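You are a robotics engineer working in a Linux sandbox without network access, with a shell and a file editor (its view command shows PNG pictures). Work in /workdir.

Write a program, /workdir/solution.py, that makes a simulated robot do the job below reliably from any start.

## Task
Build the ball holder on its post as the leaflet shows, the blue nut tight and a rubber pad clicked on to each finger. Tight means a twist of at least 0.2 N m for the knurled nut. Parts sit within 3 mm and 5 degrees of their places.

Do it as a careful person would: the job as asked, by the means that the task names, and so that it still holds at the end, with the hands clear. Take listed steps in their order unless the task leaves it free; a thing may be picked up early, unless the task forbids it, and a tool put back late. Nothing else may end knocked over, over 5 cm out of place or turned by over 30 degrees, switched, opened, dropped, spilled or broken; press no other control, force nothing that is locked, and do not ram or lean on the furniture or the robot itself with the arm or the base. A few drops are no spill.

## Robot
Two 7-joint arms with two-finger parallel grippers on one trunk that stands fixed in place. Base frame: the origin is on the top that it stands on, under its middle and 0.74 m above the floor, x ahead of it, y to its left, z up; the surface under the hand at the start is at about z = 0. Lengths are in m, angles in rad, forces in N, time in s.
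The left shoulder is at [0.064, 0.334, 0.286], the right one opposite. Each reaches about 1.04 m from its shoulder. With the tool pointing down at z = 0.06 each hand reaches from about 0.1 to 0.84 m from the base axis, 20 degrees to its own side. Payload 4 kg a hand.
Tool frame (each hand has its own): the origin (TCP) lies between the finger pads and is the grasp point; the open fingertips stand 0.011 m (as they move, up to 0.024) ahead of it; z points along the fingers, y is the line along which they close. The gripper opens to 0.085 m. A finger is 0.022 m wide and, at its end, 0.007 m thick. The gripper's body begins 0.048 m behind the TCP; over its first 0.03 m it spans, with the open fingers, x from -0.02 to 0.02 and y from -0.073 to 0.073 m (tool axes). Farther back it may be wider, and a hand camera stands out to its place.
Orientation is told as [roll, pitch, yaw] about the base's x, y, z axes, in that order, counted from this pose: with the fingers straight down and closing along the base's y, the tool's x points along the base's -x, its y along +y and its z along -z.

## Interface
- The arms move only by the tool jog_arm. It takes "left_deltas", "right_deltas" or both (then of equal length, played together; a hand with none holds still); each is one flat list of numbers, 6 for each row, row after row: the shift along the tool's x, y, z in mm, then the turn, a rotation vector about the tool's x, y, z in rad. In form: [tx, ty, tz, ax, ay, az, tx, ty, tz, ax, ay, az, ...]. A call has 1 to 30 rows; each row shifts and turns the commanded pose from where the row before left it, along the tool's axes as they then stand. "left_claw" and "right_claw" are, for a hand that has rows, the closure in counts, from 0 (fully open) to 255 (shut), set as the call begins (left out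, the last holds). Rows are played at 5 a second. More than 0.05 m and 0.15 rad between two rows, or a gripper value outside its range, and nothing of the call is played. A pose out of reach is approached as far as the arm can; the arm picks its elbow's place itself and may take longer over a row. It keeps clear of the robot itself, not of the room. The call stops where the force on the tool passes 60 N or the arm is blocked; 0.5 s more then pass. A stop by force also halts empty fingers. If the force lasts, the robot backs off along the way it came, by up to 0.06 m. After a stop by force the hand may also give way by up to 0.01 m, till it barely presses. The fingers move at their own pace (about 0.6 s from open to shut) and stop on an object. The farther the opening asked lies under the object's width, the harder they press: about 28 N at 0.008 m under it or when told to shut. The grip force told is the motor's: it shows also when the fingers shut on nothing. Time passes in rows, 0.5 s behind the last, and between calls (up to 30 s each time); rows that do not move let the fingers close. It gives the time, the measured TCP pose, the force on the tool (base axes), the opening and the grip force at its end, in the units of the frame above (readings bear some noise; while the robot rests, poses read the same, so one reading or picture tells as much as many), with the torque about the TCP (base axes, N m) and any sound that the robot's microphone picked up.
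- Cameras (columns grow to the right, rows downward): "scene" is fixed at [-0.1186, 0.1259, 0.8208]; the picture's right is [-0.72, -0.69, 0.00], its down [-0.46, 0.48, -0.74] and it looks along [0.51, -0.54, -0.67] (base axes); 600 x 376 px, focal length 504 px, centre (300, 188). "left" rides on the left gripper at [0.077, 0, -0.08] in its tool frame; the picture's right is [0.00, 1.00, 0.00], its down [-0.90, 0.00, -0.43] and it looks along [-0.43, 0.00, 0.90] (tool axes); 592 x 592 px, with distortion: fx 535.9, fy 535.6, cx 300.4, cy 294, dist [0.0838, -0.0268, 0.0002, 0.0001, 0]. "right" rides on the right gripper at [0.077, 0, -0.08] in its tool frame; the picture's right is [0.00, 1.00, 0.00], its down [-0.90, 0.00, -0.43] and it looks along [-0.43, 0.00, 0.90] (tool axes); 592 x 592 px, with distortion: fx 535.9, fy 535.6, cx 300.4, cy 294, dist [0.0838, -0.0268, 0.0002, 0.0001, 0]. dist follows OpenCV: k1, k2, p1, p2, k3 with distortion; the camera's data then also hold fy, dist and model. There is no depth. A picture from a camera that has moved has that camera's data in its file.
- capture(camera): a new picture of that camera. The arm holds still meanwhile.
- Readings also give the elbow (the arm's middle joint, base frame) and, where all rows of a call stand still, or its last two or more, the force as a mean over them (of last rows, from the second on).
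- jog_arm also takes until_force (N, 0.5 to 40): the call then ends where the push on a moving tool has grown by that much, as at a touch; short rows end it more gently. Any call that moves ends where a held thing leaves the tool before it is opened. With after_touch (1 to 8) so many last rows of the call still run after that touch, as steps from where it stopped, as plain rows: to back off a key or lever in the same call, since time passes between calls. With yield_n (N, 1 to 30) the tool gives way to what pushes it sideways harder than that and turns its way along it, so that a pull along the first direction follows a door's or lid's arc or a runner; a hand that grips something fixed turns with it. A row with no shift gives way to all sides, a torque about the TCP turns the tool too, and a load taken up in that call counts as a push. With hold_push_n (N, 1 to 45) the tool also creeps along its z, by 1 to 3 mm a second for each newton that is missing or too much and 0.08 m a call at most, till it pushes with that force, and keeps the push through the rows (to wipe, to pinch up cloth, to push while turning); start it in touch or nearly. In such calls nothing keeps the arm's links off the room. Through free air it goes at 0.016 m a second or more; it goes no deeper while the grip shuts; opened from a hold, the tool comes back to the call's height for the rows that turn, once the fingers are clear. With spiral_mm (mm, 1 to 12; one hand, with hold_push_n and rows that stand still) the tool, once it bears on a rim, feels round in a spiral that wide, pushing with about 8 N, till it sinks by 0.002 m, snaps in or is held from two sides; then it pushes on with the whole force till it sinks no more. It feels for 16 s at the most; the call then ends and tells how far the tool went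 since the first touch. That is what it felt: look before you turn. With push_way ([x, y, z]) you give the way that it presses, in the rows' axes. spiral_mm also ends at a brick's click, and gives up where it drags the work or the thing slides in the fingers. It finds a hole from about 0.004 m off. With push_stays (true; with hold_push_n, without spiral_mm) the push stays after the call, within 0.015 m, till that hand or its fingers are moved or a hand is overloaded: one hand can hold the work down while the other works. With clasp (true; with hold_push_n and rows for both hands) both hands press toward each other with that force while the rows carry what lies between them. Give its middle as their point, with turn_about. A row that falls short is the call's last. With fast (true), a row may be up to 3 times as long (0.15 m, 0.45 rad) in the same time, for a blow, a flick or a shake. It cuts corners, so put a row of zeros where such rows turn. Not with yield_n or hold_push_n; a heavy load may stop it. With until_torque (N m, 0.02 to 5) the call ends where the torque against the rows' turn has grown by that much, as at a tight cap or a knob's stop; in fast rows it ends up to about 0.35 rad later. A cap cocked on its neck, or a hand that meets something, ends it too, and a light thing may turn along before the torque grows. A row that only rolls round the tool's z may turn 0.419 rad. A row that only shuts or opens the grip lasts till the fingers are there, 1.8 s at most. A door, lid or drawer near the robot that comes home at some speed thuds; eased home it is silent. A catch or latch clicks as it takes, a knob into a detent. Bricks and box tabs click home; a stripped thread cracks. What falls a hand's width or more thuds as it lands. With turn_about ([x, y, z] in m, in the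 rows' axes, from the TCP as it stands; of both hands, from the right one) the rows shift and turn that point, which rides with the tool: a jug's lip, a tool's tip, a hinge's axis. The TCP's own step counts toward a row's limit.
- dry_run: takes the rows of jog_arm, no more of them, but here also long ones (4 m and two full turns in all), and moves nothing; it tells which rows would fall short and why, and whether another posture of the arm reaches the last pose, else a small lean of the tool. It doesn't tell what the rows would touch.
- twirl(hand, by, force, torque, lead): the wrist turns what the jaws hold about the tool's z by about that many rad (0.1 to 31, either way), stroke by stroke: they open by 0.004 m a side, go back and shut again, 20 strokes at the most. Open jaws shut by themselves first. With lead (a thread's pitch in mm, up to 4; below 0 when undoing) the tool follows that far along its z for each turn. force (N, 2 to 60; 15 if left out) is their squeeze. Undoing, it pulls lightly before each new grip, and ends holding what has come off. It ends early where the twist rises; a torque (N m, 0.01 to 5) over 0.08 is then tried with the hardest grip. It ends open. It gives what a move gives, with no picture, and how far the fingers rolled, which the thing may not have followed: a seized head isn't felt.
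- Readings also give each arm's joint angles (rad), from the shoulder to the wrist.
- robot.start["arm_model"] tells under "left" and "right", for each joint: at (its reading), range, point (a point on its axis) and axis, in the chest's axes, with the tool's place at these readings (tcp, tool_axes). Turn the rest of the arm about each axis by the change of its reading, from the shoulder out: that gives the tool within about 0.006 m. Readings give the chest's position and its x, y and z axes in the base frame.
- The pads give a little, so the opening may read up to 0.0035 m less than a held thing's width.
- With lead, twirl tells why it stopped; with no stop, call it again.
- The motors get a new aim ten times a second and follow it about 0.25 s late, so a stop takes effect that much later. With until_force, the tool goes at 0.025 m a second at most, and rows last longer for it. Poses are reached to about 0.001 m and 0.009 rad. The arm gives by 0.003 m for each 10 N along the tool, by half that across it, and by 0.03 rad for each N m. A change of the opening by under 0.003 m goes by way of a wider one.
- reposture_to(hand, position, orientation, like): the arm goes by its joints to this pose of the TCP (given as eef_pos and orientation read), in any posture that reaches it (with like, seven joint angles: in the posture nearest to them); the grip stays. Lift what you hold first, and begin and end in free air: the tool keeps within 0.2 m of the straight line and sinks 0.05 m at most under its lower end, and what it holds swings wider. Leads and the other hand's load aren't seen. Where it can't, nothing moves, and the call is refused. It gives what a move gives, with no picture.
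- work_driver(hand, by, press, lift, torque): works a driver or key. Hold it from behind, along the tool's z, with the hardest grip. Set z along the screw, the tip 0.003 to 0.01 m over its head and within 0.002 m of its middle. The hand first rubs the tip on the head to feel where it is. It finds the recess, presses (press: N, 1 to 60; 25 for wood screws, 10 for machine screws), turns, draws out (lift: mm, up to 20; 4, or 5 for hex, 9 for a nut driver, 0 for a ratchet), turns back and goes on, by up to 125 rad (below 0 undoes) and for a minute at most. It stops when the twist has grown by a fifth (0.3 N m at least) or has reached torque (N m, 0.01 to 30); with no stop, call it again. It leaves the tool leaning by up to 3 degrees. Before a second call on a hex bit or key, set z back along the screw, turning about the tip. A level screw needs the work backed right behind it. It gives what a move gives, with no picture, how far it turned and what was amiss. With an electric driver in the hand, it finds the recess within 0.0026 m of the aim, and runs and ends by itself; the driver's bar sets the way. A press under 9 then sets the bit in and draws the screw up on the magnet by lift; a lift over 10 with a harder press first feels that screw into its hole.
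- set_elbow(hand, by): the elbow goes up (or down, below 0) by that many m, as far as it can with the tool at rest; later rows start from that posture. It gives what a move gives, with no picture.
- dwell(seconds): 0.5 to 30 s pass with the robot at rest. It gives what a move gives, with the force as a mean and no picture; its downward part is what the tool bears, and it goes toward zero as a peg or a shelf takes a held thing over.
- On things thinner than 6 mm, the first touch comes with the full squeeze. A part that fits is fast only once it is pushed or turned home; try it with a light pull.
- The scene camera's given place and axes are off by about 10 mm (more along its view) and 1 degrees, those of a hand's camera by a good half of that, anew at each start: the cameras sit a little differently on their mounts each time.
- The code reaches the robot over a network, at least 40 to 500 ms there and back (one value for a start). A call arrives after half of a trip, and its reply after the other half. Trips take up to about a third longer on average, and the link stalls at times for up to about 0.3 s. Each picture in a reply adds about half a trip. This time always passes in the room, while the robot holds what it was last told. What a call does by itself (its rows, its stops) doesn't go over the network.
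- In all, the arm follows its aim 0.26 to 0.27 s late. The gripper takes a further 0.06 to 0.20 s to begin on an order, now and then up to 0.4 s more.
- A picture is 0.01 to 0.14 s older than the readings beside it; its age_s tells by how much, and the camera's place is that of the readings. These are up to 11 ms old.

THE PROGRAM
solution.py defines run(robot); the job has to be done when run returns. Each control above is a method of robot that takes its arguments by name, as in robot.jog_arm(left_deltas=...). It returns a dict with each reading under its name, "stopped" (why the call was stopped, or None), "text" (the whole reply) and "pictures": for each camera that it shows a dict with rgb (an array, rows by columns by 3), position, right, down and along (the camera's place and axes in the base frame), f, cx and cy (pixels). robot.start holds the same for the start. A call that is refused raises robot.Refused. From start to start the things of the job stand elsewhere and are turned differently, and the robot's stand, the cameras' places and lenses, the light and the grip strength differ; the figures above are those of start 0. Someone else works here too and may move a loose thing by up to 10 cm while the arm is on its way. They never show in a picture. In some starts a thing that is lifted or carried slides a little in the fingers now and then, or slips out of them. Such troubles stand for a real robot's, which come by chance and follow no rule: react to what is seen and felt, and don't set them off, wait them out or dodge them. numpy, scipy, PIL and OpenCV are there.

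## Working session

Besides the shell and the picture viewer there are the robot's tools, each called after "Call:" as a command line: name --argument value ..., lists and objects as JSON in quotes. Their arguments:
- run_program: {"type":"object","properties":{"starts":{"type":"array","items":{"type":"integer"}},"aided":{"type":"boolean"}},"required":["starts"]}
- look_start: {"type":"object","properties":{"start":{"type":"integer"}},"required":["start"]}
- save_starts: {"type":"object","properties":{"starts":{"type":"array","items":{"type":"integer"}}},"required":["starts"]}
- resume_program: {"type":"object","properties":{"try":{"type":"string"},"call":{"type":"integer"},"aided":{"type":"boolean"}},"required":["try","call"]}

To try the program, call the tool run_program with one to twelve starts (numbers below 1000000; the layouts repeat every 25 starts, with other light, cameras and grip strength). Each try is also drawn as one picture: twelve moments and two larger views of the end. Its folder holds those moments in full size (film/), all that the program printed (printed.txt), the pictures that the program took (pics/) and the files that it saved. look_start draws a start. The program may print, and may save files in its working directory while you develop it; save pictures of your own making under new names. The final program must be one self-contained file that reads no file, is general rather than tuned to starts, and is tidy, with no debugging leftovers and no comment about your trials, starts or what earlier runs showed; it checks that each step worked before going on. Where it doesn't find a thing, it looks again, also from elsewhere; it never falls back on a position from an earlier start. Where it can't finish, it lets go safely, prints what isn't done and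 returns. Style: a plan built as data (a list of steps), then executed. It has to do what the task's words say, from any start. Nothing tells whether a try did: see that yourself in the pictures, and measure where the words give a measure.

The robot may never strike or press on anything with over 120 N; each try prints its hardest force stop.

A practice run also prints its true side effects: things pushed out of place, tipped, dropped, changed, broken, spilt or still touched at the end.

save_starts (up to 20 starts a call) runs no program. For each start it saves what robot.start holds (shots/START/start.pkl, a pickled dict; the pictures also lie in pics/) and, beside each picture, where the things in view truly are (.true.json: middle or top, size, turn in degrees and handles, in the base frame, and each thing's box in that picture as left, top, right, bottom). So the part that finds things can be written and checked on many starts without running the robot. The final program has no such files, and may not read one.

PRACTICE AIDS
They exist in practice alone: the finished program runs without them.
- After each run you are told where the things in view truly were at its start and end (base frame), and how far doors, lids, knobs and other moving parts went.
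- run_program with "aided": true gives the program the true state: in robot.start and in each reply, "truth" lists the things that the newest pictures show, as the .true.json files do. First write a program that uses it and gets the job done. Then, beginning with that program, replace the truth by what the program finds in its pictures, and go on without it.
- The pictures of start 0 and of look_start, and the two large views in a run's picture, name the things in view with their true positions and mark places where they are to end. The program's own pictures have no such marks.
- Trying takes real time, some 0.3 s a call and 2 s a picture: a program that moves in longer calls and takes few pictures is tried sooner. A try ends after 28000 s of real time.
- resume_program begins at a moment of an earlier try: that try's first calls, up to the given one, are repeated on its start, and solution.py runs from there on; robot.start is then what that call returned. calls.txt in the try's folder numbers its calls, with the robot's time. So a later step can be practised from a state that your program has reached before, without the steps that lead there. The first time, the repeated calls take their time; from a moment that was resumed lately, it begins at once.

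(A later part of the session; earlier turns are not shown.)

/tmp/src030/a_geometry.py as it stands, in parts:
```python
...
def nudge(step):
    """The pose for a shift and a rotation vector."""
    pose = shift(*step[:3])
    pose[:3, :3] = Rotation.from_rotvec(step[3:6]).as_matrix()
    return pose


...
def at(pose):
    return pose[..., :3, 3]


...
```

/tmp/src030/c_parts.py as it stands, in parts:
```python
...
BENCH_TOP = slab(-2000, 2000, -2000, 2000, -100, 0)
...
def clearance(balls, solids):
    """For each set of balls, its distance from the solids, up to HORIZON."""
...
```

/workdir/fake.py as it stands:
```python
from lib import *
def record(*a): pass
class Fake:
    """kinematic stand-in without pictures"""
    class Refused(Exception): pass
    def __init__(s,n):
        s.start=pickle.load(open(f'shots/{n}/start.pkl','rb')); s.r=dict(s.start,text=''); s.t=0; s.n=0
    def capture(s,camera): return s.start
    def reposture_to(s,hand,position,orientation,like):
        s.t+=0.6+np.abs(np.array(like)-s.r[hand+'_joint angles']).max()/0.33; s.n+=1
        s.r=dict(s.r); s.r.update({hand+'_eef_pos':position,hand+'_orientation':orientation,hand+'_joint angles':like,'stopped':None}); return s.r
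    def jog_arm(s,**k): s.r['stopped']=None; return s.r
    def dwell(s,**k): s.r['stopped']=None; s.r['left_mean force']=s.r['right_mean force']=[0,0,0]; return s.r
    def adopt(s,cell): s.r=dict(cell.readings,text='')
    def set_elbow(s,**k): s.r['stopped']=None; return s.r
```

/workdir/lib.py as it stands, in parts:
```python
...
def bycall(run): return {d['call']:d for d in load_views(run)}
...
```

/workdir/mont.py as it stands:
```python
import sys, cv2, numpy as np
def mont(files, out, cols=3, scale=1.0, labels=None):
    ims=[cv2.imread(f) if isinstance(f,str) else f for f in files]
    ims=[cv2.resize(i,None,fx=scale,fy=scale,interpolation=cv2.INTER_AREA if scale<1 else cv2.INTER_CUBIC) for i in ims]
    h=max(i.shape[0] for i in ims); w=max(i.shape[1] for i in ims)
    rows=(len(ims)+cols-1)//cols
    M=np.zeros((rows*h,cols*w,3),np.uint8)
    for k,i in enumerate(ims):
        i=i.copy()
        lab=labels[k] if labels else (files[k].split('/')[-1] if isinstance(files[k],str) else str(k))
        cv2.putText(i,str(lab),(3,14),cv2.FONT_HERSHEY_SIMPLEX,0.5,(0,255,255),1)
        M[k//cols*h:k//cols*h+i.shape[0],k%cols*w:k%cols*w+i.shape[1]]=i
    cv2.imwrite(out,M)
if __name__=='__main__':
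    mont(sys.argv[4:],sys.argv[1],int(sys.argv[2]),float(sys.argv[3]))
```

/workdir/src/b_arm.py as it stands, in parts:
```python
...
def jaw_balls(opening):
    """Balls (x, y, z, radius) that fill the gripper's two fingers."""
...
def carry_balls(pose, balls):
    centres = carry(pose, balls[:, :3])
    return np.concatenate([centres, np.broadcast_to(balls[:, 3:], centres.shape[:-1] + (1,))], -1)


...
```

View /workdir/runs/030_start46/film.png

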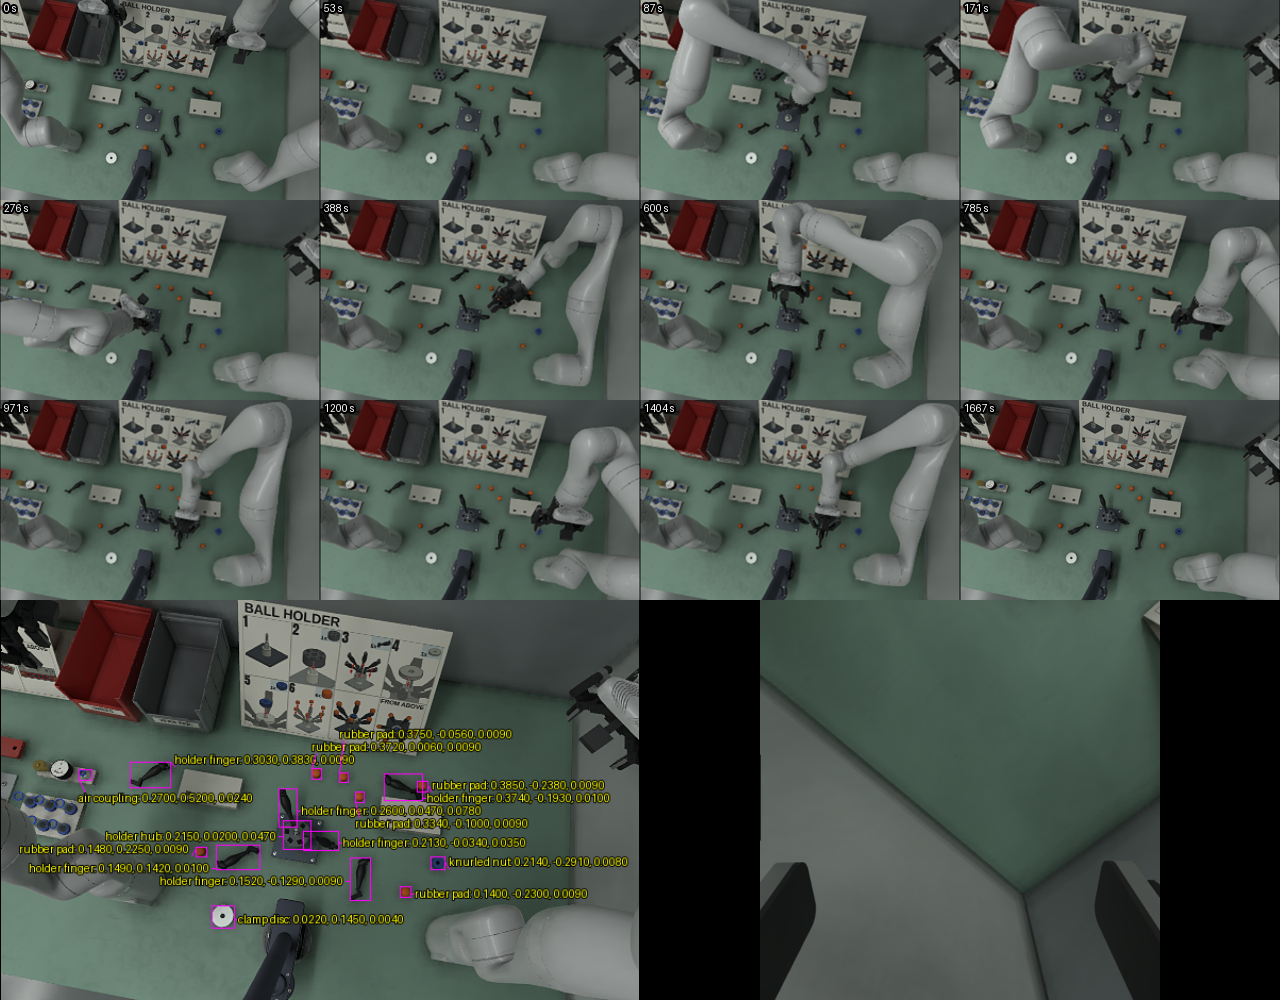

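```bash
cd /workdir && sed -n 84,140p runs/030_start46/log.txt | cut -c1-230; cat L.sh
```

```text
[192 357] carry 4 2.03 [ 0.17  0.88 -0.04  2.04 -0.87  1.32  0.89]
[194 358] hold holder finger (0.74, 0.76, 0.75) 0.79 [0. 0. 0. 0. 0. 0.] E[ 0.9  0.9 -0.2  2.  -0.9]
[194 358] skew -0.08 hub E[  0.1  -0.2   0.  179.9  -1. ]
[196 364] touch -3.84
[197 367] seat 4.78 False
[198 383] spiral [-0.08  3.54  0.15 -1.27  2.24  1.85] False and): it sank and bears again, or is held from two sides; the com
[200 384] hold holder finger (0.54, 0.56, 0.63) 0.63 [ 0. -0.  0.  0.  0. -0.] E[ 1.9  0.9 -0.6 -1.3 -1.4]
[203 388] confirm holder finger 0.60 1.00 [-1.    0.25 -0.01  0.05 -1.19 -2.5 ] E[-3.2  1.1 -0.4 -3.6 -1.4]
[203 388] == snapshot holder finger
[210 406] grasp holder finger 11.00 [ 0.2 -0.6 -0.1]
[211 407] SETBACK put the six fingers in the hub Dropped('the part left the fingers')
[219 418] seat holder finger 0.20 1.00 [-0.02  0.06  7.82]
[219 418] seat holder finger 0.18 1.00 [-0.11  0.36  4.23]
[219 418] seat holder finger 0.19 1.00 [0.04 0.24 7.99]
[219 418] seat holder finger 0.20 1.00 [-0.1   0.14  7.83]
[219 418] seat holder finger 0.21 1.00 [-0.1   0.31  3.56]
[240 458] take holder finger right [401.05 110.18  10.6 ] 269.82 [ 1.28  1.58 -0.06 -0.01 -0.01 -0.05] 11.13 39 E[ 0.4 -0.1  0.3  0.4  0.7]
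[244 464] grasp holder finger 19.90 [ 0.7 -0.1  0.5]
[247 466] hold holder finger (0.62, 0.94, 0.94) 0.65 [ 1.07 -0.62 -1.38 -0.21  1.55  0.67] E[-1.8  0.5  0.8  0.2  0.4]
[249 479] carry 4 4.10 [ 0.22  0.88  0.02  2.05 -0.91  1.35 -2.22]
[251 479] hold holder finger (0.93, 0.93, 0.89) 0.54 [ 0.  0.  0.  0. -0. -0.] E[ 0.  -1.3  0.1  0.9 -0.9]
[251 479] skew 0.07 hub E[  0.1  -0.2   0.  179.9   0. ]
[252 482] SETBACK put the six fingers in the hub Blocked("the hand met something: stopped in row 3 (right hand): the force on the tool changed by as much as was asked; the commanded pose now lies on the row's line, as far along as
[254 489] carry 0 0.67 [ 0.1   0.87 -0.67  2.09  0.06  0.9  -0.78]
[256 490] hold holder finger (0.84, 0.84, 0.89) 0.64 [-0.16  0.03  0.53 -0.87 -0.03  0.69] E[ 0.2  0.1  0.1  0.6 -0.6]
[258 494] relay holder finger [ 165.71 -130.47   10.62] 0.02
[268 511] seat holder finger 0.20 1.00 [-0.12 -0.08  7.88]
[268 511] seat holder finger 0.18 1.00 [-0.19  0.35  0.31]
[268 511] seat holder finger 0.19 1.00 [-0.08  0.06  7.92]
[268 511] seat holder finger 0.19 1.00 [-0.19  0.03  7.98]
[268 511] seat holder finger 0.24 1.00 [-0.16 -0.09  8.  ]
[275 522] lie knurled nut 0.00 0.20 0.24 1.57 0.29 0.29
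[290 554] take holder finger right [ 164.63 -130.94   10.6 ] 215.35 [-0.33 -0.54  0.17  0.01  0.    0.02] 7.16 38 E[-0.6  0.1  0.2  0.   0.5]
[294 561] grasp holder finger 20.20 [-0.2  0.5  0.8]
[297 563] hold holder finger (0.72, 0.96, 0.97) 0.79 [ 1.16 -0.34 -0.92  0.12 -1.3   0.32] E[-0.8 -0.2  0.8 -0.   0.5]
[298 570] carry 4 2.26 [ 0.19  0.87 -0.02  2.05 -0.89  1.33  0.9 ]
[300 571] hold holder finger (0.72, 0.76, 0.75) 0.82 [-1.03 -0.01  0.5   0.03  1.85  0.18] E[0.4 0.4 0.1 0.3 0.8]
[300 571] skew -0.07 hub E[  0.1  -0.2   0.  179.9   0. ]
[301 573] SETBACK put the six fingers in the hub Blocked("the hand met something: stopped in row 3 (right hand): the force on the tool changed by as much as was asked; the commanded pose now lies on the row's line, as far along as
[303 581] carry 0 0.67 [ 0.08  0.86 -0.72  2.11  0.11  0.87  2.3 ]
[305 582] hold holder finger (0.96, 0.96, 0.96) 0.80 [-0.  0.  0.  0.  0. -0.] E[-0.2  0.1  0.6 -0.4  1. ]
[307 586] relay holder finger [ 163.65 -130.55   10.78] 0.12
[317 600] seat holder finger 0.21 1.00 [-0.02  0.13  7.77]
[317 600] seat holder finger 0.19 1.00 [-0.09  0.31  4.21]
[317 600] seat holder finger 0.19 1.00 [0.02 0.34 4.09]
[317 600] seat holder finger 0.19 1.00 [-0.1   0.24  7.8 ]
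[317 600] seat holder finger 0.24 1.00 [-0.18 -0.09  0.01]
[338 636] take holder finger right [ 163.28 -130.33   10.6 ] 214.47 [-0.03  0.08  0.21  0.    0.   -0.  ] 7.02 38 E[ 0.  -0.2  0.2 -0.2  0.5]
[342 643] grasp holder finger 19.80 [ 0.5 -0.2 -0.7]
[345 646] hold holder finger (0.78, 0.96, 0.96) 0.76 [ 1.04 -0.34 -0.8   0.07 -1.23  0.61] E[-0.6 -0.7  0.3  0.4  0.4]
[346 652] carry 4 2.25 [ 0.18  0.88 -0.03  2.05 -0.89  1.33  0.91]
[348 653] hold holder finger (0.62, 0.67, 0.72) 0.78 [-1.65  0.05  0.4  -0.19  4.04  0.52] E[-0.  -0.3  0.2 -3.6 -1. ]
[348 653] skew -0.07 hub E[  0.1  -0.2   0.  179.9   0. ]
[349 655] SETBACK put the six fingers in the hub Blocked("the hand met something: stopped in row 3 (right hand): the force on the tool changed by as much as was asked; the commanded pose now lies on the row's line, as far along as
[351 663] carry 0 0.67 [ 0.1   0.83 -0.72  2.13  0.11  0.84  2.29]
[353 664] hold holder finger (0.75, 0.91, 0.89) 0.76 [ 1.97 -0.06 -0.91 -0.1  -3.28 -0.37] E[ 0.  -0.4  0.5  0.  -2.4]
[355 668] relay holder finger [ 165.02 -130.29   12.  ] 1.35
#!/bin/bash
# L.sh run from to log|trace [width]
awk -v a=$2 -v b=$3 '{n=substr($1,2)+0} n>=a&&n<=b' /workdir/runs/$1/${4:-log}.txt | grep -v snapshot | sed 's/ [a-z]* joints allow[^|]*\]//; s/left_deltas\|right_deltas/d/; s/holder finger/fing/; s/the force on the tool changed.*/FORCE/; s/  */ /g' | cut -c1-${5:-200}
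```

```bash
cd /workdir && grep -n "^\[\(19[5-9]\|20[0-9]\|21[0-9]\|24[5-9]\|25[0-4]\) " runs/030_start46/trace.txt | cut -c1-330; cat t29.py; cat st.py
```

```text
195:[195 360.4] jog_arm {'right_deltas': [12.54, 23.26, 10.1, 0.0, 0.0, -0.0, 3], 'until_force': 5.0} -> [229.5 -54.  112. ] w20.0 F[-0.7, 0.4, -0.3] M[-0.04, 0.0, 0.0] right joints allow a turn about the tool's z of: [4.363, -4.189]
196:[196 363.6] jog_arm {'right_deltas': [3.47, 6.65, 2.78, 0.0, 0.0, 0.0, 14], 'until_force': 2.5} -> [229.  -53.6 105.2] w20.0 F[-0.2, 2.1, -1.2] M[0.03, -0.02, 0.0] right joints allow a turn about the tool's z of: [4.363, -4.189] | stopped in row 13 (right hand): the force on the tool changed by as much as was asked; the comm
197:[197 366.9] jog_arm {'right_deltas': [9.66, 18.52, 7.69, -0.0, 0.0, 0.0, 23], 'until_force': 5} -> [228.8 -53.8  94.5] w20.0 F[-0.1, 2.6, -1.5] M[0.04, 0.03, -0.02] right joints allow a turn about the tool's z of: [4.363, -4.189] | stopped in row 14 (right hand): the force on the tool changed by as much as was asked; the com
198:[198 383.0] jog_arm {'right_deltas': [0.0, 0.0, 0.0, 0.0, 0.0, 0.0, 3], 'hold_push_n': 5, 'push_way': [0.43, 0.835, 0.344], 'spiral_mm': 4} -> [235.5 -54.7  87.7] w20.0 F[-0.7, 0.44, 4.4] M[-0.02, 0.0, -0.05] right joints allow a turn about the tool's z of: [4.363, -4.014] | the right tool went since the first touch: [0.0067
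199:[199 383.8] jog_arm {'right_deltas': [0.0, 0.0, 0.0, 0.0, 0.0, 0.0, 1]} -> [235.4 -54.7  87.7] w20.0 F[-0.54, 0.61, 0.74] M[0.0, 0.0, -0.05] right joints allow a turn about the tool's z of: [4.363, -4.014]
200:[200 383.8] capture {'camera': 'right'}
201:[201 385.6] jog_arm {'right_deltas': [0.0, 0.0, 0.0, 0.0, 0.0, 0.0, 1], 'right_claw': 162} -> [235.4 -54.7  87.7] w30.8 F[0.25, 0.03, 0.1] M[-0.01, 0.01, 0.0] right joints allow a turn about the tool's z of: [4.363, -4.014]
202:[202 388.0] jog_arm {'right_deltas': [-0.0, -0.0, -40.0, 0.0, -0.0, -0.0, 8], 'until_force': 5.0} -> [264.1 -79.6 101.4] w30.8 F[1.0, -0.4, -0.6] M[-0.01, -0.01, 0.01] right joints allow a turn about the tool's z of: [4.363, -4.014]
203:[203 388.0] capture {'camera': 'right'}
204:[204 396.2] reposture_to {'position': [0.317, 0.029, 0.203], 'orientation': [-0.343, 0.113, -1.968]} -> [317.3  29.2 203.9] w30.8 F[-0.9, -0.5, -0.3] M[-0.01, -0.02, 0.04] dq0.05 
205:[205 398.1] reposture_to {'position': [0.215, -0.011, 0.166], 'orientation': [0.0, 0.031, -1.573]} -> [214.7 -11.3 166.3] w30.8 F[-0.3, 0.0, 1.4] M[0.03, -0.02, 0.03] dq0.03 
206:[206 399.2] jog_arm {'right_deltas': [0.0, 0.0, 0.0, 0.0, 0.0, 0.0, 1], 'right_claw': 0} -> [214.7 -11.2 165.4] w85.3 F[0.1, -0.14, -0.25] M[0.0, 0.01, 0.02] right joints allow a turn about the tool's z of: [4.363, -4.014]
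207:[207 400.5] jog_arm {'right_deltas': [-0.06, 0.36, 29.62, -0.0, -0.0, -0.0, 3], 'right_claw': 212} -> [213.2 -11.8 136.2] w14.4 F[-0.7, 0.0, 0.8] M[0.01, -0.02, -0.01] right joints allow a turn about the tool's z of: [4.363, -3.84]
208:[208 403.2] jog_arm {'right_deltas': [1.54, 1.82, 50.45, -0.0, 0.0, 0.0, 4], 'until_force': 5.0} -> [216.7  -7.3  85.5] w14.4 F[0.0, -0.6, -0.3] M[0.0, 0.0, 0.02] right joints allow a turn about the tool's z of: [4.538, -3.84]
209:[209 404.2] jog_arm {'right_deltas': [-0.85, -1.01, -0.22, -0.0, 0.0, 0.0, 2], 'until_force': 5.0} -> [216.   -7.5  85.5] w14.4 F[0.6, -0.7, -0.9] M[0.01, 0.01, -0.01] right joints allow a turn about the tool's z of: [4.538, -3.84]
210:[210 405.6] jog_arm {'right_deltas': [0.0, 0.0, 0.0, 0.0, 0.0, 0.0, 1], 'right_claw': 255} -> [216.   -7.6  85.5] w11.0 F[0.01, 0.08, 0.0] M[0.0, -0.02, 0.06] right joints allow a turn about the tool's z of: [4.538, -3.84]
211:[211 407.1] jog_arm {'right_deltas': [0.59, 0.0, -19.64, -0.0, -0.0, -0.0, 5], 'until_force': 20} -> [216.4  -8.3 105.6] w6.9 F[-0.2, -0.4, -0.3] M[0.01, -0.01, -0.04] right joints allow a turn about the tool's z of: [4.363, -3.84]
212:[212 408.1] jog_arm {'right_deltas': [0.0, 0.0, 0.0, 0.0, 0.0, 0.0, 1], 'right_claw': 222} -> [216.4  -8.3 105.5] w10.7 F[-0.21, -0.14, -0.02] M[0.01, -0.01, -0.02] right joints allow a turn about the tool's z of: [4.363, -3.84]
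213:[213 410.5] jog_arm {'right_deltas': [-0.0, -0.0, -40.0, -0.0, -0.0, -0.0, 3], 'until_force': 5.0} -> [215.4 -10.3 145. ] w10.7 F[-0.3, -0.2, 0.1] M[0.04, 0.0, -0.01] right joints allow a turn about the tool's z of: [4.363, -3.84]
214:[214 412.8] reposture_to {'position': [0.215, -0.039, 0.319], 'orientation': [-0.006, 0.455, -1.568]} -> [214.3 -39.3 319.2] w10.7 F[0.7, 0.0, -0.6] M[0.01, -0.01, 0.0] dq0.01 
215:[215 414.2] jog_arm {'right_deltas': [0.0, 0.0, 0.0, 0.0, 0.0, 0.0, 1], 'right_claw': 0} -> [214.4 -39.3 319.5] w85.2 F[0.13, 0.15, 0.04] M[0.0, -0.01, 0.01] right joints allow a turn about the tool's z of: [4.887, -3.84]
216:[216 414.2] capture {'camera': 'right'}
217:[217 417.6] reposture_to {'position': [0.213, -0.011, 0.219], 'orientation': [-0.006, 0.455, -1.568]} -> [212.9 -11.4 219.3] w85.2 F[0.2, 0.0, 0.0] M[-0.01, -0.01, 0.01] dq0.03 
218:[218 418.4] jog_arm {'right_deltas': [0.0, 0.0, 0.0, 0.0, 0.0, 0.0, 1], 'right_claw': 0} -> [212.7 -11.4 219.1] w85.2 F[-0.43, 0.15, -0.12] M[0.0, 0.02, 0.0] right joints allow a turn about the tool's z of: [4.189, -1.92]
219:[219 418.4] capture {'camera': 'right'}
245:[245 465.3] jog_arm {'right_deltas': [-5.04, 0.01, -6.22, -0.0, 0.0, -0.0, 3], 'until_force': 20} -> [394.2 115.3  35.8] w19.9 F[-0.1, 0.8, 0.0] M[-0.02, 0.0, 0.0] right joints allow a turn about the tool's z of: [4.712, -2.443]
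246:[246 466.5] jog_arm {'right_deltas': [0.0, -0.0, -35.0, -0.0, 0.0, -0.0, 3]} -> [376.9 129.5  62.8] w20.5 F[-0.1, -0.2, -0.2] M[0.02, 0.01, -0.04] right joints allow a turn about the tool's z of: [4.712, -2.443]
247:[247 466.5] capture {'camera': 'right'}
248:[248 470.6] reposture_to {'position': [0.336, -0.028, 0.134], 'orientation': [0.159, -0.581, -1.936]} -> [335.7 -28.6 134.8] w20.0 F[0.0, 0.0, -0.4] M[0.01, -0.01, -0.01] dq0.01 
249:[249 478.6] reposture_to {'position': [0.231, -0.052, 0.139], 'orientation': [1.171, 0.434, 0.647]} -> [231.5 -51.3 139. ] w20.0 F[-0.3, 0.0, -0.6] M[0.0, 0.02, -0.02] dq0.02 
250:[250 479.4] jog_arm {'right_deltas': [0.0, 0.0, 0.0, 0.0, 0.0, 0.0, 1]} -> [231.3 -51.3 139. ] w20.0 F[-0.1, -0.45, -0.13] M[0.03, -0.03, 0.03] right joints allow a turn about the tool's z of: [1.047, -6.283]
251:[251 479.4] capture {'camera': 'right'}
252:[252 481.5] jog_arm {'right_deltas': [-11.42, -23.13, 9.6, 0.0, -0.0, -0.0, 3], 'until_force': 5.0} -> [230.3 -51.  118.2] w20.0 F[0.1, -0.1, 1.5] M[0.06, 0.02, -0.02] right joints allow a turn about the tool's z of: [1.047, -6.283] | stopped in row 3 (right hand): the force on the tool changed by as much as was asked; the c
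253:[253 483.5] jog_arm {'right_deltas': [12.64, 25.11, -10.46, -0.0, -0.0, 0.0, 7], 'until_force': 20} -> [231.  -50.2 148.5] w20.0 F[0.0, 0.1, -0.1] M[-0.01, -0.04, -0.01] right joints allow a turn about the tool's z of: [1.222, -6.283]
254:[254 489.2] reposture_to {'position': [0.173, -0.131, 0.068], 'orientation': [0.005, -0.715, -3.139]} -> [ 172.5 -130.2   67.7] w20.0 F[0.2, 0.0, -0.9] M[0.03, -0.03, 0.0] dq0.03 
from lib import *
run=sys.argv[1]; D=bycall(run); ks=sorted(D)
ims=[]
for c in map(int,sys.argv[2:]):
    k=min(ks,key=lambda k:abs(k-c)); ims.append(ov(D[k],1,0.6)); print(k,end=' ')
mont(ims,'view/a.png',3,0.8)
from lib import *
from fake import Fake
import lib
lib.record=lambda *a:None
def state(run, call):
    st=pickle.load(open(f'/workdir/runs/{run}/state_{call}.pkl','rb'))
    fk=Fake(0); cell=Cell(fk); cell.readings=dict(st['readings'],pictures=cell.readings['pictures'])
    for d in st['things']:
        t=Thing(None,None); t.__dict__.update(d); t.kind=KINDS.get(d['kind'],LEAFLET); cell.things.append(t)
    for h,d in zip(cell.hands,st['hands']):
        h.__dict__.update(d); h.load=None if d['load'] is None else cell.things[d['load']]
        if d.get('grips'): h.grips=Grips(*d['grips'])
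    cell.active=cell.hands[st['active']]; cell.workers=[cell.hands[i] for i in st['workers']]
    fk.adopt(cell)
    return cell
def listing(cell):
    for t in cell.things: print('  %-14s'%t.kind.name, t.middle.round(), 'yaw %4.0f tilt %3.0f'%(yaw_of(t.pose)/DEG,tilt_of(t.pose)/DEG), 'F' if t.is_fitted else '', t.times_moved)
```

```bash
cd /workdir && rm -f view/*; python t29.py 030_start46 200 203 216 219 251 268; sed -n 198p runs/030_start46/trace.txt | cut -c1-700; sed -n 204,211p runs/030_start46/trace.txt >/dev/null; cat lib.py | head -60
```

```text
200 203 216 219 251 268 [198 383.0] jog_arm {'right_deltas': [0.0, 0.0, 0.0, 0.0, 0.0, 0.0, 3], 'hold_push_n': 5, 'push_way': [0.43, 0.835, 0.344], 'spiral_mm': 4} -> [235.5 -54.7  87.7] w20.0 F[-0.7, 0.44, 4.4] M[-0.02, 0.0, -0.05] right joints allow a turn about the tool's z of: [4.363, -4.014] | the right tool went since the first touch: [0.0067, -0.0007, -0.0023] | stopped in row 3 (right hand): it sank and bears again, or is held from two sides; the commanded pose is now the measured one
import glob,pickle,json,time,sys,os
def log(*a): pass
def err(*a): pass
def snapshot(*a): pass
DEV={}
for _f in sorted(glob.glob('/workdir/src/[a-z]_*.py')): exec(compile(open(_f).read(),_f,'exec'))
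from mont import mont
np.set_printoptions(precision=2,suppress=True,linewidth=170)
def bgr(v,g=0.7): return (255*(v.rgb[...,::-1]/255.)**g).astype(np.uint8)
def over(v,items,s=1,crop=None,im=None):
    im=bgr(v) if im is None else im; Q=[]
    for kind,pose in items:
        sa=inv(v.pose)@pose; p,n,_=outline(v,kind,sa); Q.append(v.pixels(carry(sa,p)))
    Q=np.vstack(Q) if Q else np.zeros((0,2)); o=np.zeros(2,int)
    if crop is not None and len(Q):
        o=np.clip(Q.min(0)-crop,0,560).astype(int); e=np.clip(Q.max(0)+crop,30,600).astype(int); im=im[o[1]:e[1],o[0]:e[0]]
        if s>20: s=s/max(im.shape[:2])
    im=cv2.resize(im,None,fx=s,fy=s,interpolation=cv2.INTER_CUBIC)
    for q in Q:
        x,y=np.round((q-o+0.5)*s-0.5).astype(int)
        if 0<=x<im.shape[1] and 0<=y<im.shape[0]: im[y:y+1+(s>2),x:x+1+(s>2)]=(0,0,255)
    return im
def toolpose(r,h):
    T=shift(*(1000*np.array(r[h+'_eef_pos']))); T[:3,:3]=Rotation.from_euler('xyz',r[h+'_orientation']).as_matrix(); return T@DOWN
def load_views(run):
    out=[]
    with open(f'/workdir/runs/{run}/views.pkl','rb') as f:
        while True:
            try: out.append(pickle.load(f))
            except EOFError: break
    for side in('left','right'):
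        fs=sorted((f for f in glob.glob(f'/workdir/runs/{run}/pics/*_{side}.png') if not os.path.basename(f).startswith('000_')),key=lambda f:int(os.path.basename(f).split('_')[0]))
        ds=[d for d in out if d['side']==side]
        for d,f in zip(ds,fs[-len(ds):] if len(fs)>len(ds) else fs): d['file']=f
    return out
def mkview(d,mount=None,mat='own'):
    p=dict(d['pic']); p['rgb']=cv2.imread(d['file'])[...,::-1].copy()
    return View(p,d['tool']@(d['mount'] if mount is None else mount),carry(d['tool'],jaw_blocks(d['opening'])),d['mat'] if isinstance(mat,str) else mat)
def resid(v,kind,pose,sk=None,reach=2.5):
    sa=inv(v.pose)@pose; p,n,k=outline(v,kind,sa); q=v.pixels(carry(sa,p))
    sk=v.skyline() if sk is None else sk
    sh=v.holds(q,6)&(sample(sk,q[None])[0]<carry(pose,p)[:,2]+1.5); p,n,k,q=p[sh],n[sh],k[sh],q[sh]
    if not len(p): return p,q,n,k,np.zeros(0),np.zeros(0,bool)
    o,f=find_edges(v,q,n,np.array([kind.pieces[i].cue for i in k]),np.array([kind.pieces[i].role==HOLE for i in k]),reach)
    return p,q,n,k,o,f
def show(v,kind,pose,size=500,pad=12,sk=None,g=0.6):
    p,q,n,k,o,f=resid(v,kind,pose,sk)
    Q=v.project(carry(pose,points_of(kind))); a=np.clip(Q.min(0)-pad,0,560).astype(int); e=np.clip(Q.max(0)+pad,30,592).astype(int)
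    im=bgr(v,g)[a[1]:e[1],a[0]:e[0]]; s=size/max(im.shape[:2]); im=cv2.resize(im,None,fx=s,fy=s,interpolation=cv2.INTER_CUBIC)
    P=lambda x: tuple(int(round(c)) for c in (x-a+0.5)*s-0.5)
    for qi,ni,oi,fi in zip(q,n,o,f):
        if fi: cv2.line(im,P(qi),P(qi+ni*oi*4),(0,255,0) if abs(oi)<1.2 else (0,0,255),1)
        else: cv2.circle(im,P(qi),1,(255,0,255),-1)
    return im
def ov(d,s=1,g=0.55,extra=()):
    v=mkview(d); items=list(extra)
    items+=[(KINDS[n],p) for n,p,f in d['things'] if n in KINDS and n!='post' and v.holds(v.project(Thing(KINDS[n],p).middle[None]),-60).all()]
    return over(v,items,s,im=bgr(v,g))
def truths(d,name=''):
    t=d['truth']; t=t['things'] if isinstance(t,dict) else t
```

View /workdir/view/a.png

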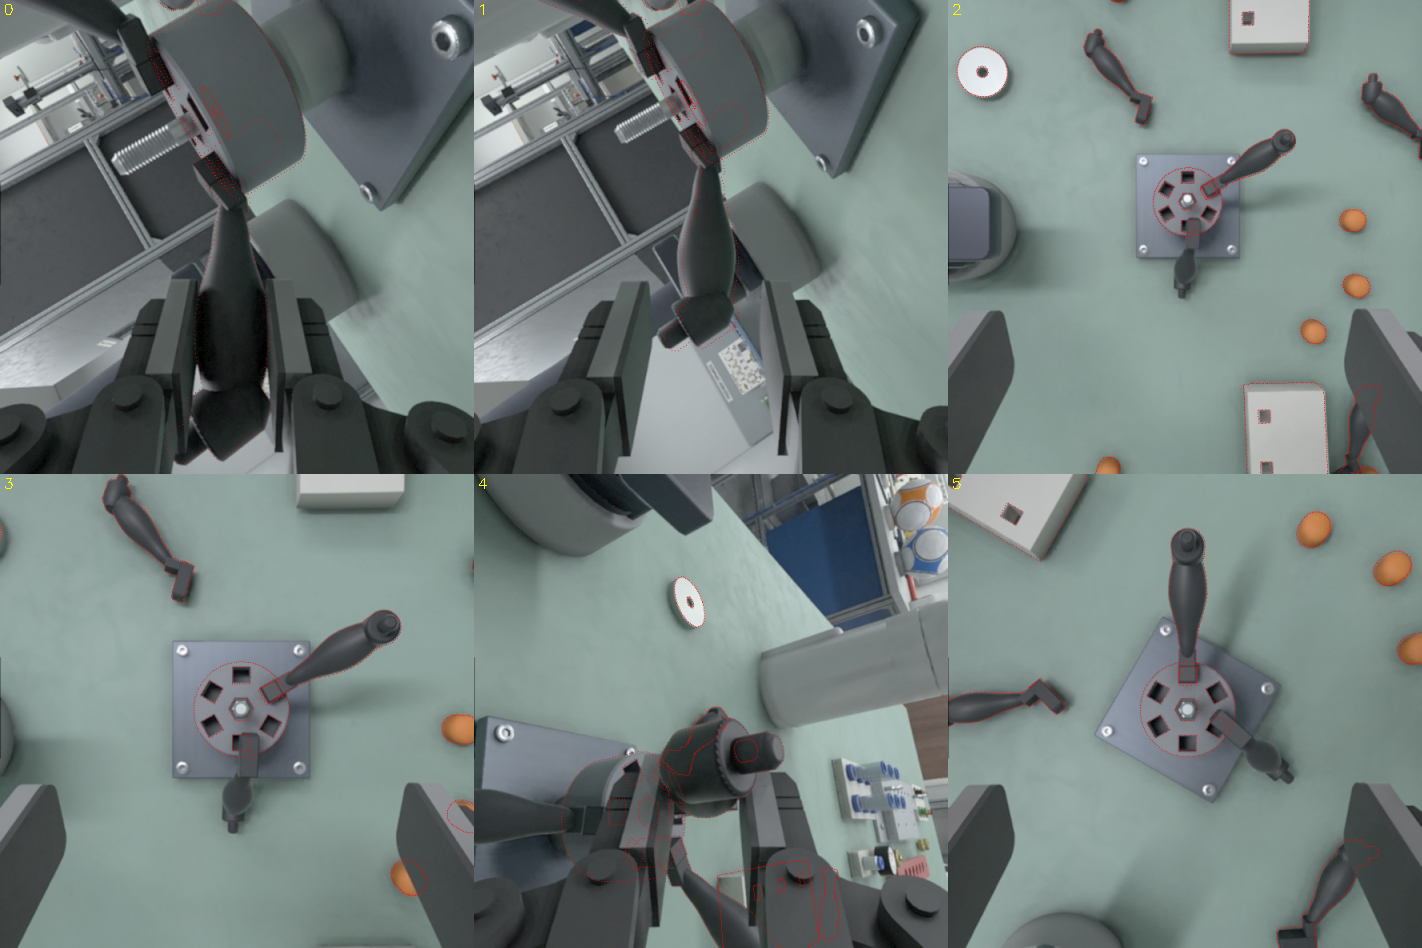

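```bash
cd /workdir; for a in "39 120 128" "42 74 117" "42 158 168" "48 60 69" "48 214 224"; do set -- $a; echo "== $1"; ./L.sh 030_start$1 $2 $3 log 170; done; for a in "39 125 127" "42 165 167" "48 221 223"; do set -- $a; echo "== $1"; ./L.sh 030_start$1 $2 $3 trace 190; done
```

```text
== 39
[122 208] confirm hub 0.64 1.00 [-0.07 0.02 0.61 0. 0. 0.1 ] E[ 0. 0.1 0.6 120.3 0. ]
[125 213] take fing right [ 205.31 -353.68 10.6 ] 223.12 [ 0.64 0.95 -0.61 -0. -0.01 -0.02] 13.49 17 E[ 0.5 0.1 0.2 -0.4 -0.1]
[127 218] SETBACK put the six fingers in the hub Blocked("the hand met something: stopped in row 3 (right hand): FORCE
== 42
[74 134] hold fing (0.95, 0.95, 0.96) 0.87 [-0. 0. 0. -0. 0. 0.] E[ 0.5 -0.1 1.3 -0.2 3.2]
[76 139] relay fing [457.94 -47.54 11.73] -1.53
[83 152] take fing left [379.81 58.92 6.42] 241.02 [-0.55 -1.01 -0.31 0.01 0. -0.02] 7.25 47 E[-2.1 -1. -3.5 0.9 2.6]
[83 152] SETBACK clear the space round the post OutOfReach('no way to reach it')
[88 162] take clamp disc left [289.28 -77.74 3.5 ] 210.83 [1.53 0.33 0. 0. 0. 0.02] 0.60 86 E[0.3 0.3 0. 0. 0. ]
[91 170] grasp clamp disc 45.60 [ 0. -0.6 0.4]
[94 173] hold clamp disc (0.78, 0.78) 0.82 [ 0. -0. -0. 0. -0. -0.] E[-0.2 0.8 0.1 0. 0.1]
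[95 176] carry 0 -0.08 [ 1.26 0.94 0.02 1.16 -0.01 1.04 -1.77]
[97 176] hold clamp disc (0.78, 0.79) 0.82 [ 0. -0. -0. 0. 0. -0.] E[ 0.5 -0.1 0.3 0. 0.1]
[99 181] relay clamp disc [ 254.95 -250.43 3.3 ] -0.20
[106 194] take fing left [379.55 58.71 5.3 ] 242.64 [-0.23 -0.97 0.05 0.04 0. 0.02] 7.65 47 E[-2.3 -1.3 -4.6 0.9 4.7]
[106 194] SETBACK clear the space round the post OutOfReach('no way to reach it')
[111 202] take fing left [379.88 58.8 6.47] 239.72 [ 0.06 0.42 0.01 -0.01 -0. 0.02] 6.56 47 E[-2. -1.2 -3.6 0.6 4.4]
[115 211] grasp fing 16.30 [-2.3 0.7 2.6]
[116 212] SETBACK clear the space round the post Setback('the jaws did not close on the fing')
== 42
[158 284] confirm hub 0.66 1.00 [ 0.51 -0.05 0.87 0. 0. 0.14] E[ 0.4 -0.6 0.9 -59.8 0. ]
[162 287] confirm hub 0.62 1.00 [-0.29 -0.05 0.76 0. 0. -0.05] E[ -0.3 -0.2 0.8 -59.8 0. ]
[165 296] take fing left [257.92 192.45 10.6 ] 223.24 [ 0.11 -1.94 0.54 0.07 0.01 0.09] 11.79 34 E[-0.6 -0.6 -0. -1.1 3.7]
[167 302] SETBACK put the six fingers in the hub Blocked("the hand met something: stopped in row 3 (left hand): FORCE
== 48
[63 119] take fing left [256.3 78.53 8.91] 221.68 [ 0.72 3.16 -2.4 -0.01 -0. -0.05] 5.99 53 E[-1. -0.1 -1.1 0.4 2. ]
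[67 128] grasp fing 0.00 [ 0.4 -0.1 0.6]
[68 129] SETBACK clear the space round the post Setback('the jaws did not close on the fing')
== 48
[214 403] hold fing (0.27, 0.92, 0.88) 0.60 [ 0.34 0.26 -0.53 -0.3 -0.83 -3.95] E[-0.1 -1.4 0.9 0.9 0.3]
[217 408] confirm fing 0.76 1.00 [ 0.24 0.28 0.5 -0.21 1.33 0.51] E[-0.1 -0.7 -0.4 0.7 0.1]
[221 414] take fing right [ 199.42 -118.29 10.6 ] 223.75 [-1.04 -0.76 -0.43 -0.01 0. 0.01] 12.23 34 E[-1.2 -0.1 0.1 0.1 0.7]
[223 419] SETBACK put the six fingers in the hub Blocked("the hand met something: stopped in row 3 (right hand): FORCE
== 39
[125 213.2] capture {'camera': 'right'}
[126 215.3] jog_arm {'d': [1.76, -0.71, 30.36, -0.01, -0.02, 0.01, 3], 'right_claw': 163} -> [ 222. -334.4 77.1] w31.3 F[-0.3, 0.9, 0.2] M[-0.02, 0.02, -0.02]
[127 218.4] jog_arm {'d': [-2.97, -0.39, 49.9, -0.0, -0.0, -0.0, 3], 'until_force': 5.0} -> [ 209.8 -347.9 30.1] w31.3 F[0.3, -0.2, 0.6] M[-0.03, -0.01, 0.04] | stopped in row 3 (right hand)
== 42
[165 296.3] capture {'camera': 'left'}
[166 298.8] jog_arm {'d': [2.21, -0.1, 29.92, 0.0, -0.03, -0.0, 3], 'left_claw': 163} -> [278.9 216. 74. ] w30.9 F[0.4, 0.7, 0.1] M[-0.01, 0.03, 0.01]
[167 301.8] jog_arm {'d': [-0.93, 0.52, 49.5, -0.0, -0.0, 0.0, 3], 'until_force': 5.0} -> [259.7 197.3 30.4] w31.4 F[0.3, -0.6, 1.5] M[-0.01, 0.0, -0.02] | stopped in row 3 (left hand): FORC
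== 48
[221 414.0] capture {'camera': 'right'}
[222 416.5] jog_arm {'d': [2.68, -0.58, 30.7, 0.0, -0.02, -0.01, 3], 'right_claw': 163} -> [ 225.3 -107.2 74.9] w30.8 F[-0.8, -0.1, 0.0] M[0.03, -0.04, 0.04]
[223 419.4] jog_arm {'d': [-0.06, -0.7, 49.0, -0.0, -0.0, 0.01, 3], 'until_force': 5.0} -> [ 208.2 -118. 30.4] w30.8 F[-0.4, -0.1, 0.8] M[-0.03, -0.01, 0.02] | stopped in row 3 (right hand):
```

```bash
cd /workdir && cat > t50.py <<'E'
from lib import *
for run,c,r1,p1,r2,p2 in (('030_start39',125,[1.76,-0.71,30.36,-0.01,-0.02,0.01],[222,-334.4,77.1],[-2.97,-0.39,49.9,0,0,0],[209.8,-347.9,30.1]),
  ('030_start42',165,[2.21,-0.1,29.92,0,-0.03,0],[278.9,216,74],[-0.93,0.52,49.5,0,0,0],[259.7,197.3,30.4]),
  ('030_start48',221,[2.68,-0.58,30.7,0,-0.02,-0.01],[225.3,-107.2,74.9],[-0.06,-0.7,49,0,0,0.01],[208.2,-118,30.4])):
    d=bycall(run)[c]; T=d['tool']@nudge(np.array(r1)); print(at(T), p1); T[:3,3]=p1; G=T@nudge(np.array(r2)); print(' goal',at(G),'got',p2,'tool axes',(np.array(p2)-at(G))@G[:3,:3], 'z axis',G[:3,2],'y',G[:3,1], 'bench', clearance(carry_balls(G,jaw_balls(31))[None],[BENCH_TOP]))
E
python t50.py; grep -h "^\[127 " runs/030_start39/trace.txt | cut -c200-700; sed -n 60,90p lib.py
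```

```text
[ 224.61 -334.85   76.37] [222, -334.4, 77.1]
 goal [ 208.25 -348.2    31.06] got [209.8, -347.9, 30.1] tool axes [-1.79  0.39  0.27] z axis [-0.33 -0.27 -0.9 ] y [-0.09  0.96 -0.25] bench [0.67]
[278.58 216.77  74.36] [278.9, 216, 74]
 goal [263.47 196.63  31.12] got [259.7, 197.3, 30.4] tool axes [-0.8   3.51  1.49] z axis [-0.3  -0.41 -0.86] y [-0.95  0.16  0.26] bench [0.65]
[ 226.19 -107.53   75.7 ] [225.3, -107.2, 74.9]
 goal [ 205.58 -117.29   31.19] got [208.2, -118, 30.4] tool axes [-0.81 -2.7  -0.25] z axis [-0.41 -0.2  -0.89] y [-0.81  0.53  0.26] bench [0.68]
bout the tool's z of: [6.283, -1.92] | stopped in row 3 (right hand): the force on the tool changed by as much as was asked; the commanded pose now lies on the row's line, as far along as the tool got
    t=d['truth']; t=t['things'] if isinstance(t,dict) else t
    return [x for x in t or [] if name in x['name']]
def ferr(d,pose):
    c=carry(pose,[[31.85,0,17.5]])[0]; T=min(truths(d,'holder finger'),key=lambda t:norm(np.array(t['centre'])*1000-c))
    return np.r_[c-np.array(T['centre'])*1000,wrapped(yaw_of(pose)-T['yaw']*DEG)/DEG,tilt_of(pose)/DEG-T['tilt']]
def heldview(d,size=480):
    v=mkview(d); k=KINDS[d['load']]
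    return over(v,[(k,d['tool']@d['hold'])],size/592,im=bgr(v,0.55))
def bycall(run): return {d['call']:d for d in load_views(run)}
def load_state(path):
    g=globals(); src=open('/workdir/dev.py').read()
    exec('DEV={}\ndef restore'+src.split('def restore')[1].split('class Proxy')[0],g)
    return g['restore'](type('R',(),dict(start={},Refused=Exception))(),path)[0]
def set_things(cell,d): cell.things=[Thing(KINDS.get(k,LEAFLET),p,f) for k,p,f in d['things']]
```

```bash
cd /workdir && for a in "41 360 392" "47 245 275" "47 355 400" "47 612 640" "42 290 315" "44 185 215"; do set -- $a; echo "== $1"; ./L.sh 030_start$1 $2 $3 log 150 | grep -v "seat \|lie "; done
```

```text
== 41
[361 750] hold unseen 0.61
[361 750] skew -1.00 hub E[ -0. -0. 0. 120.7 0. ]
[364 756] touch -6.02
[367 761] hold unseen 0.66
[370 765] confirm fing 0.63 1.00 [-0.53 -0.51 -0.07 -0.33 -0.69 -1.69] E[-0.4 -0.7 -0.8 -0. -0.8]
[374 774] take fing right [ 327.87 -285.27 4.35] 300.28 [-2.65 -3.71 -4.21 -0.03 0. -0.1 ] 11.43 65 E[-3.7 -3.6 -5.7 1. 2.1]
[374 774] SETBACK put the six fingers in the hub OutOfReach('no way to reach it')
[379 795] take fing right [273.48 197.95 10.6 ] 202.67 [ 1.51 2.43 -1.2 0.01 -0.02 -0.06] 10.31 61 E[-0.1 0.3 0.4 -0.8 1.6]
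[383 806] grasp fing 9.90 [-0.2 0.5 0.7]
[386 809] hold unseen 0.09
[387 812] carry 103 7.76 [ 1.19 1.02 -0.35 1.04 0.27 1.11 -0.12]
[389 812] hold unseen 0.08
[391 817] relay fing [222.21 243.02 13.37] -0.18
== 47
[245 486] grasp fing 9.60 [ 0.2 -0.2 1. ]
[248 489] hold fing (0.61, 0.79) 0.55 [-0.38 -0.2 -2.05 -0.07 -0.75 0.61] E[ 1.1 0.3 1.4 -1.4 7.5]
[249 493] carry 128 11.58 [ 0.36 0.43 -0.02 2.41 0.32 0.52 0.29]
[251 494] hold fing (0.80, 0.83) 0.55 [ 0. -0. -0. 0. 0. 0.] E[ 0.5 -1.1 1.7 -1.3 7.3]
[253 499] relay fing [325.94 289.58 12.34] -1.24
[257 505] SETBACK put the six fingers in the hub OutOfReach('no way to reach it')
[262 542] take fing left [209. 227.12 10.6 ] 172.78 [-0.65 0.02 0.27 -0.01 0. -0. ] 14.38 30 E[1. 0.3 0.1 0.6 0.1]
[265 564] grasp fing 21.20 [-0.1 0.1 -0.8]
[268 567] hold fing (0.75, 0.84, 0.87) 0.84 [ 0.18 0.67 -0.18 0.68 -0.26 -0.46] E[1.3 0.1 0.2 0.7 0.3]
[269 572] carry 9 11.76 [ 1.24 0.6 -0.02 2.38 0.84 0.73 0.33]
[271 573] hold fing (0.92, 0.92, 0.92) 0.81 [ 0. -0. -0. 0. -0. -0.] E[-1. -0.6 0.6 0.5 0.3]
[273 577] relay fing [261.98 206.11 10.96] 0.52
== 47
[357 759] hold fing (0.44, 0.97, 0.96) 0.74 [ 0.8 -0.65 -1.71 -0.34 0.05 -0.35] E[ 1.6 -0.6 0.8 -0.4 1.8]
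[360 769] carry 0 3.93 [ 1.25 1.07 -0.65 1.58 1.31 1.84 -1.65]
[362 770] hold fing (0.33, 0.70, 0.84) 0.46 [ 1.81 -1.35 2.6 -0.13 1.9 -0.24] E[ 1.4 0.6 -3.2 3.3 -4.8]
[362 770] skew -0.20 hub E[ 0.1 -0.2 0. -119.4 0. ]
[364 776] touch -5.90
[366 785] spiral [ 4.37 -3.21 3.91 -0.4 0.9 1.13] False and): it sank and bears again, or is held from two sides; the com
[368 788] recentred [ 3.34 -0.39 2.71 -0.02 -0.32 0.86]
[370 789] hold fing (0.52, 0.93, 0.95) 0.35 [ 0.13 0.07 0.03 -0.55 0.96 -1.62] E[ 1.7 0.3 -3.2 2.6 -5.8]
[373 794] confirm fing 0.49 0.97 [-0.33 0.01 5.44 -0.87 -0.14 -0.46] E[ 1.5 -1.3 -2.6 0.1 -3.1]
[373 794] SETBACK put the six fingers in the hub Setback('no free way for the arm')
[383 832] grasp fing 10.30 [ 0. 0.3 -0.3]
[388 839] hold unseen 0.11
[389 842] carry 0 2.89 [ 0.72 0.47 -0.34 1.9 0.22 0.8 -0.67]
[391 843] hold unseen 0.11
[391 843] skew 1.00 hub E[ 0.1 -0.2 0. -120.4 -2. ]
[394 850] touch -5.08
[397 855] hold unseen 0.05
[400 859] confirm fing 0.82 0.83 [-0.44 0.13 0.26 0.11 -1.52 0.65] E[-0.1 0.6 0. 0.2 -1.7]
== 47
[612 1418] take rubber pad right [ 487.94 -306.77 5. ] 201.69 [-0.19 0.07 0. 0. 0. -0. ] 3.35 22 E[-0.1 0.2 -0.3 0. 0. ]
[616 1425] grasp rubber pad 20.90 [-0.8 -0.6 -0.2]
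[618 1428] SETBACK click a pad on to each finger Dropped('the part left the fingers')
[623 1436] new rubber pad [ 453.58 -292.92 5. ] 1.00 1.00 0
[626 1443] take rubber pad right [ 453.93 -292.6 5. ] 201.91 [0.38 0.28 0. 0. 0. 0.09] 3.25 20 E[-0.1 0.4 -0.3 0. 0. ]
[630 1450] grasp rubber pad 20.30 [-0.3 0.8 1. ]
[633 1453] hold rubber pad (0.98, 0.98) 0.63 [ 0. 0. 0. -0. 0. -0.] E[-0.6 -0.1 -0.5 0. 0.1]
[634 1456] carry 14 2.22 [ 0.51 0.51 -0.37 1.71 0.21 0.95 2.19]
[636 1457] hold rubber pad (0.97, 0.96) 0.63 [-0. -0. 0. -0. 0. -0.] E[-0.1 0.3 -0.8 0. -0.8]
[636 1457] peg 0.78 1.00 [-0.5 -0.03 0.92 -0. -1.97 -0.54] E[-0.9 -0.1 1.5 -0.7 2. ]
[639 1464] touch -5.12
== 42
[293 608] take fing right [473.88 -40.04 10.6 ] 216.26 [ 0.17 -0.54 -0.09 0.03 -0. 0.03] 11.19 34 E[-0.4 0.2 0.2 0.4 1.4]
[297 616] grasp fing 20.50 [0.8 0.4 1. ]
[299 618] SETBACK put the six fingers in the hub Dropped('the part left the fingers')
[304 626] new fing [475.73 -46.44 10.6 ] 0.91 1.00 0
[307 632] take fing right [475.15 -46.22 10.6 ] 214.74 [-0.21 0.86 -0.72 0.07 -0.01 0.02] 8.48 34 E[-0.1 0.4 0.2 -0.2 1.3]
[311 639] grasp fing 20.10 [-0.8 0.4 0.6]
[314 642] hold fing (0.36, 0.87, 0.99) 0.82 [-0.13 0.83 0.02 5.06 0.62 1.37] E[-0.1 -0.2 0.4 0.2 -0.9]
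== 44
[185 308] confirm hub 0.62 1.00 [0.26 0.08 0.58 0. 0. 0. ] E[ -0. -0. 0.6 -179.7 0. ]
[188 315] take fing right [ 164.58 -609.8 10.6 ] 201.59 [ 0.9 1.39 -0.05 0.01 -0. -0.03] 7.12 26 E[-0.3 0.5 0.7 -0.6 1. ]
[192 322] grasp fing 20.80 [ 0.2 0.1 -0.2]
[195 324] hold fing (0.93, 0.97, 0.96) 0.83 [ 0.25 0.07 -0.61 0.06 -0.13 -0.06] E[ 0.5 0.5 0.7 -0.5 0.9]
[196 327] SETBACK put the six fingers in the hub Dropped('the part left the fingers')
[201 336] new fing [ 165.64 -621.23 10.6 ] 0.93 1.00 0
[204 342] take fing right [ 165.72 -621.2 10.6 ] 205.03 [ 0.26 -2.7 -0.35 0. -0.01 0.06] 5.61 26 E[-0.1 0.1 1.7 0.2 -2.2]
[207 348] grasp fing 21.20 [-0.2 0.3 -0.6]
[210 350] hold fing (0.77, 0.84, 0.92) 0.83 [ 0.04 0.01 -0.03 -7.9 -5.3 -2.05] E[ 0.6 0.1 0.7 -0.1 2.6]
[211 358] carry 1 2.17 [-1.46 1.11 0.33 2.18 -0.82 1.58 1.29]
[213 358] hold fing (0.85, 0.85, 0.86) 0.83 [ 0. 0. 0. -0. 0. -0.] E[-0.6 -0.5 0.2 1.3 -1.8]
[213 358] skew -0.09 hub E[ 0. -0.3 0. -179.7 0. ]
[215 364] touch -2.36
```

```bash
cd /workdir && for r in runs/0[12][0-9]_start* runs/030*; do grep -H "Dropped" $r/log.txt 2>/dev/null | sed 's/runs\///; s/\/log.txt//' | while read l; do c=$(echo "$l" | sed 's/.*:\[\([0-9]*\) .*/\1/'); echo "$(echo $l | cut -c1-60) :: $(grep "^\[$c " $r/trace.txt | sed 's/.*\] \([a-z_]*\) .* -> \(\[[^]]*\]\).*/\1 \2/' | cut -c1-60)"; done; done
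```

```text
018_start6:[129 225] SETBACK clear the space round the post  :: reposture_to [445.2  19.9  67.2]
020_start2:[430 990] SETBACK put the six fingers in the hub  :: reposture_to [470.  -67.3  90.5]
020_start4:[405 774] SETBACK put the disc on the fingers' he :: reposture_to [433.   16.2 186. ]
020_start6:[543 1070] SETBACK put the six fingers in the hub :: jog_arm [419.4 -54.8  43.3]
026_start6: raise Dropped("the part left the fingers") :: 
026_start6:<run_path>.Dropped: the part left the fingers :: 
028_start17:[72 148] SETBACK clear the space round the post  :: reposture_to [459.7 -44.7  70.9]
028_start17:[203 431] SETBACK put the six fingers in the hub :: jog_arm [272.8 295.4  38.3]
028_start19:[264 512] SETBACK put the six fingers in the hub :: jog_arm [ 289.1 -464.   143.6]
028_start22:[70 138] SETBACK clear the space round the post  :: jog_arm [414.3  46.3  68.7]
028_start22:[649 1496] SETBACK click a pad on to each finger :: reposture_to [ 404.3 -337.9   67.4]
030_start42:[299 618] SETBACK put the six fingers in the hub :: jog_arm [492.5 -52.2  69.3]
030_start44:[196 327] SETBACK put the six fingers in the hub :: reposture_to [ 147.4 -571.7   61.9]
030_start46:[211 407] SETBACK put the six fingers in the hub :: jog_arm [216.4  -8.3 105.6]
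030_start47:[618 1428] SETBACK click a pad on to each finger :: jog_arm [ 488.5 -307.3   67.9]
```

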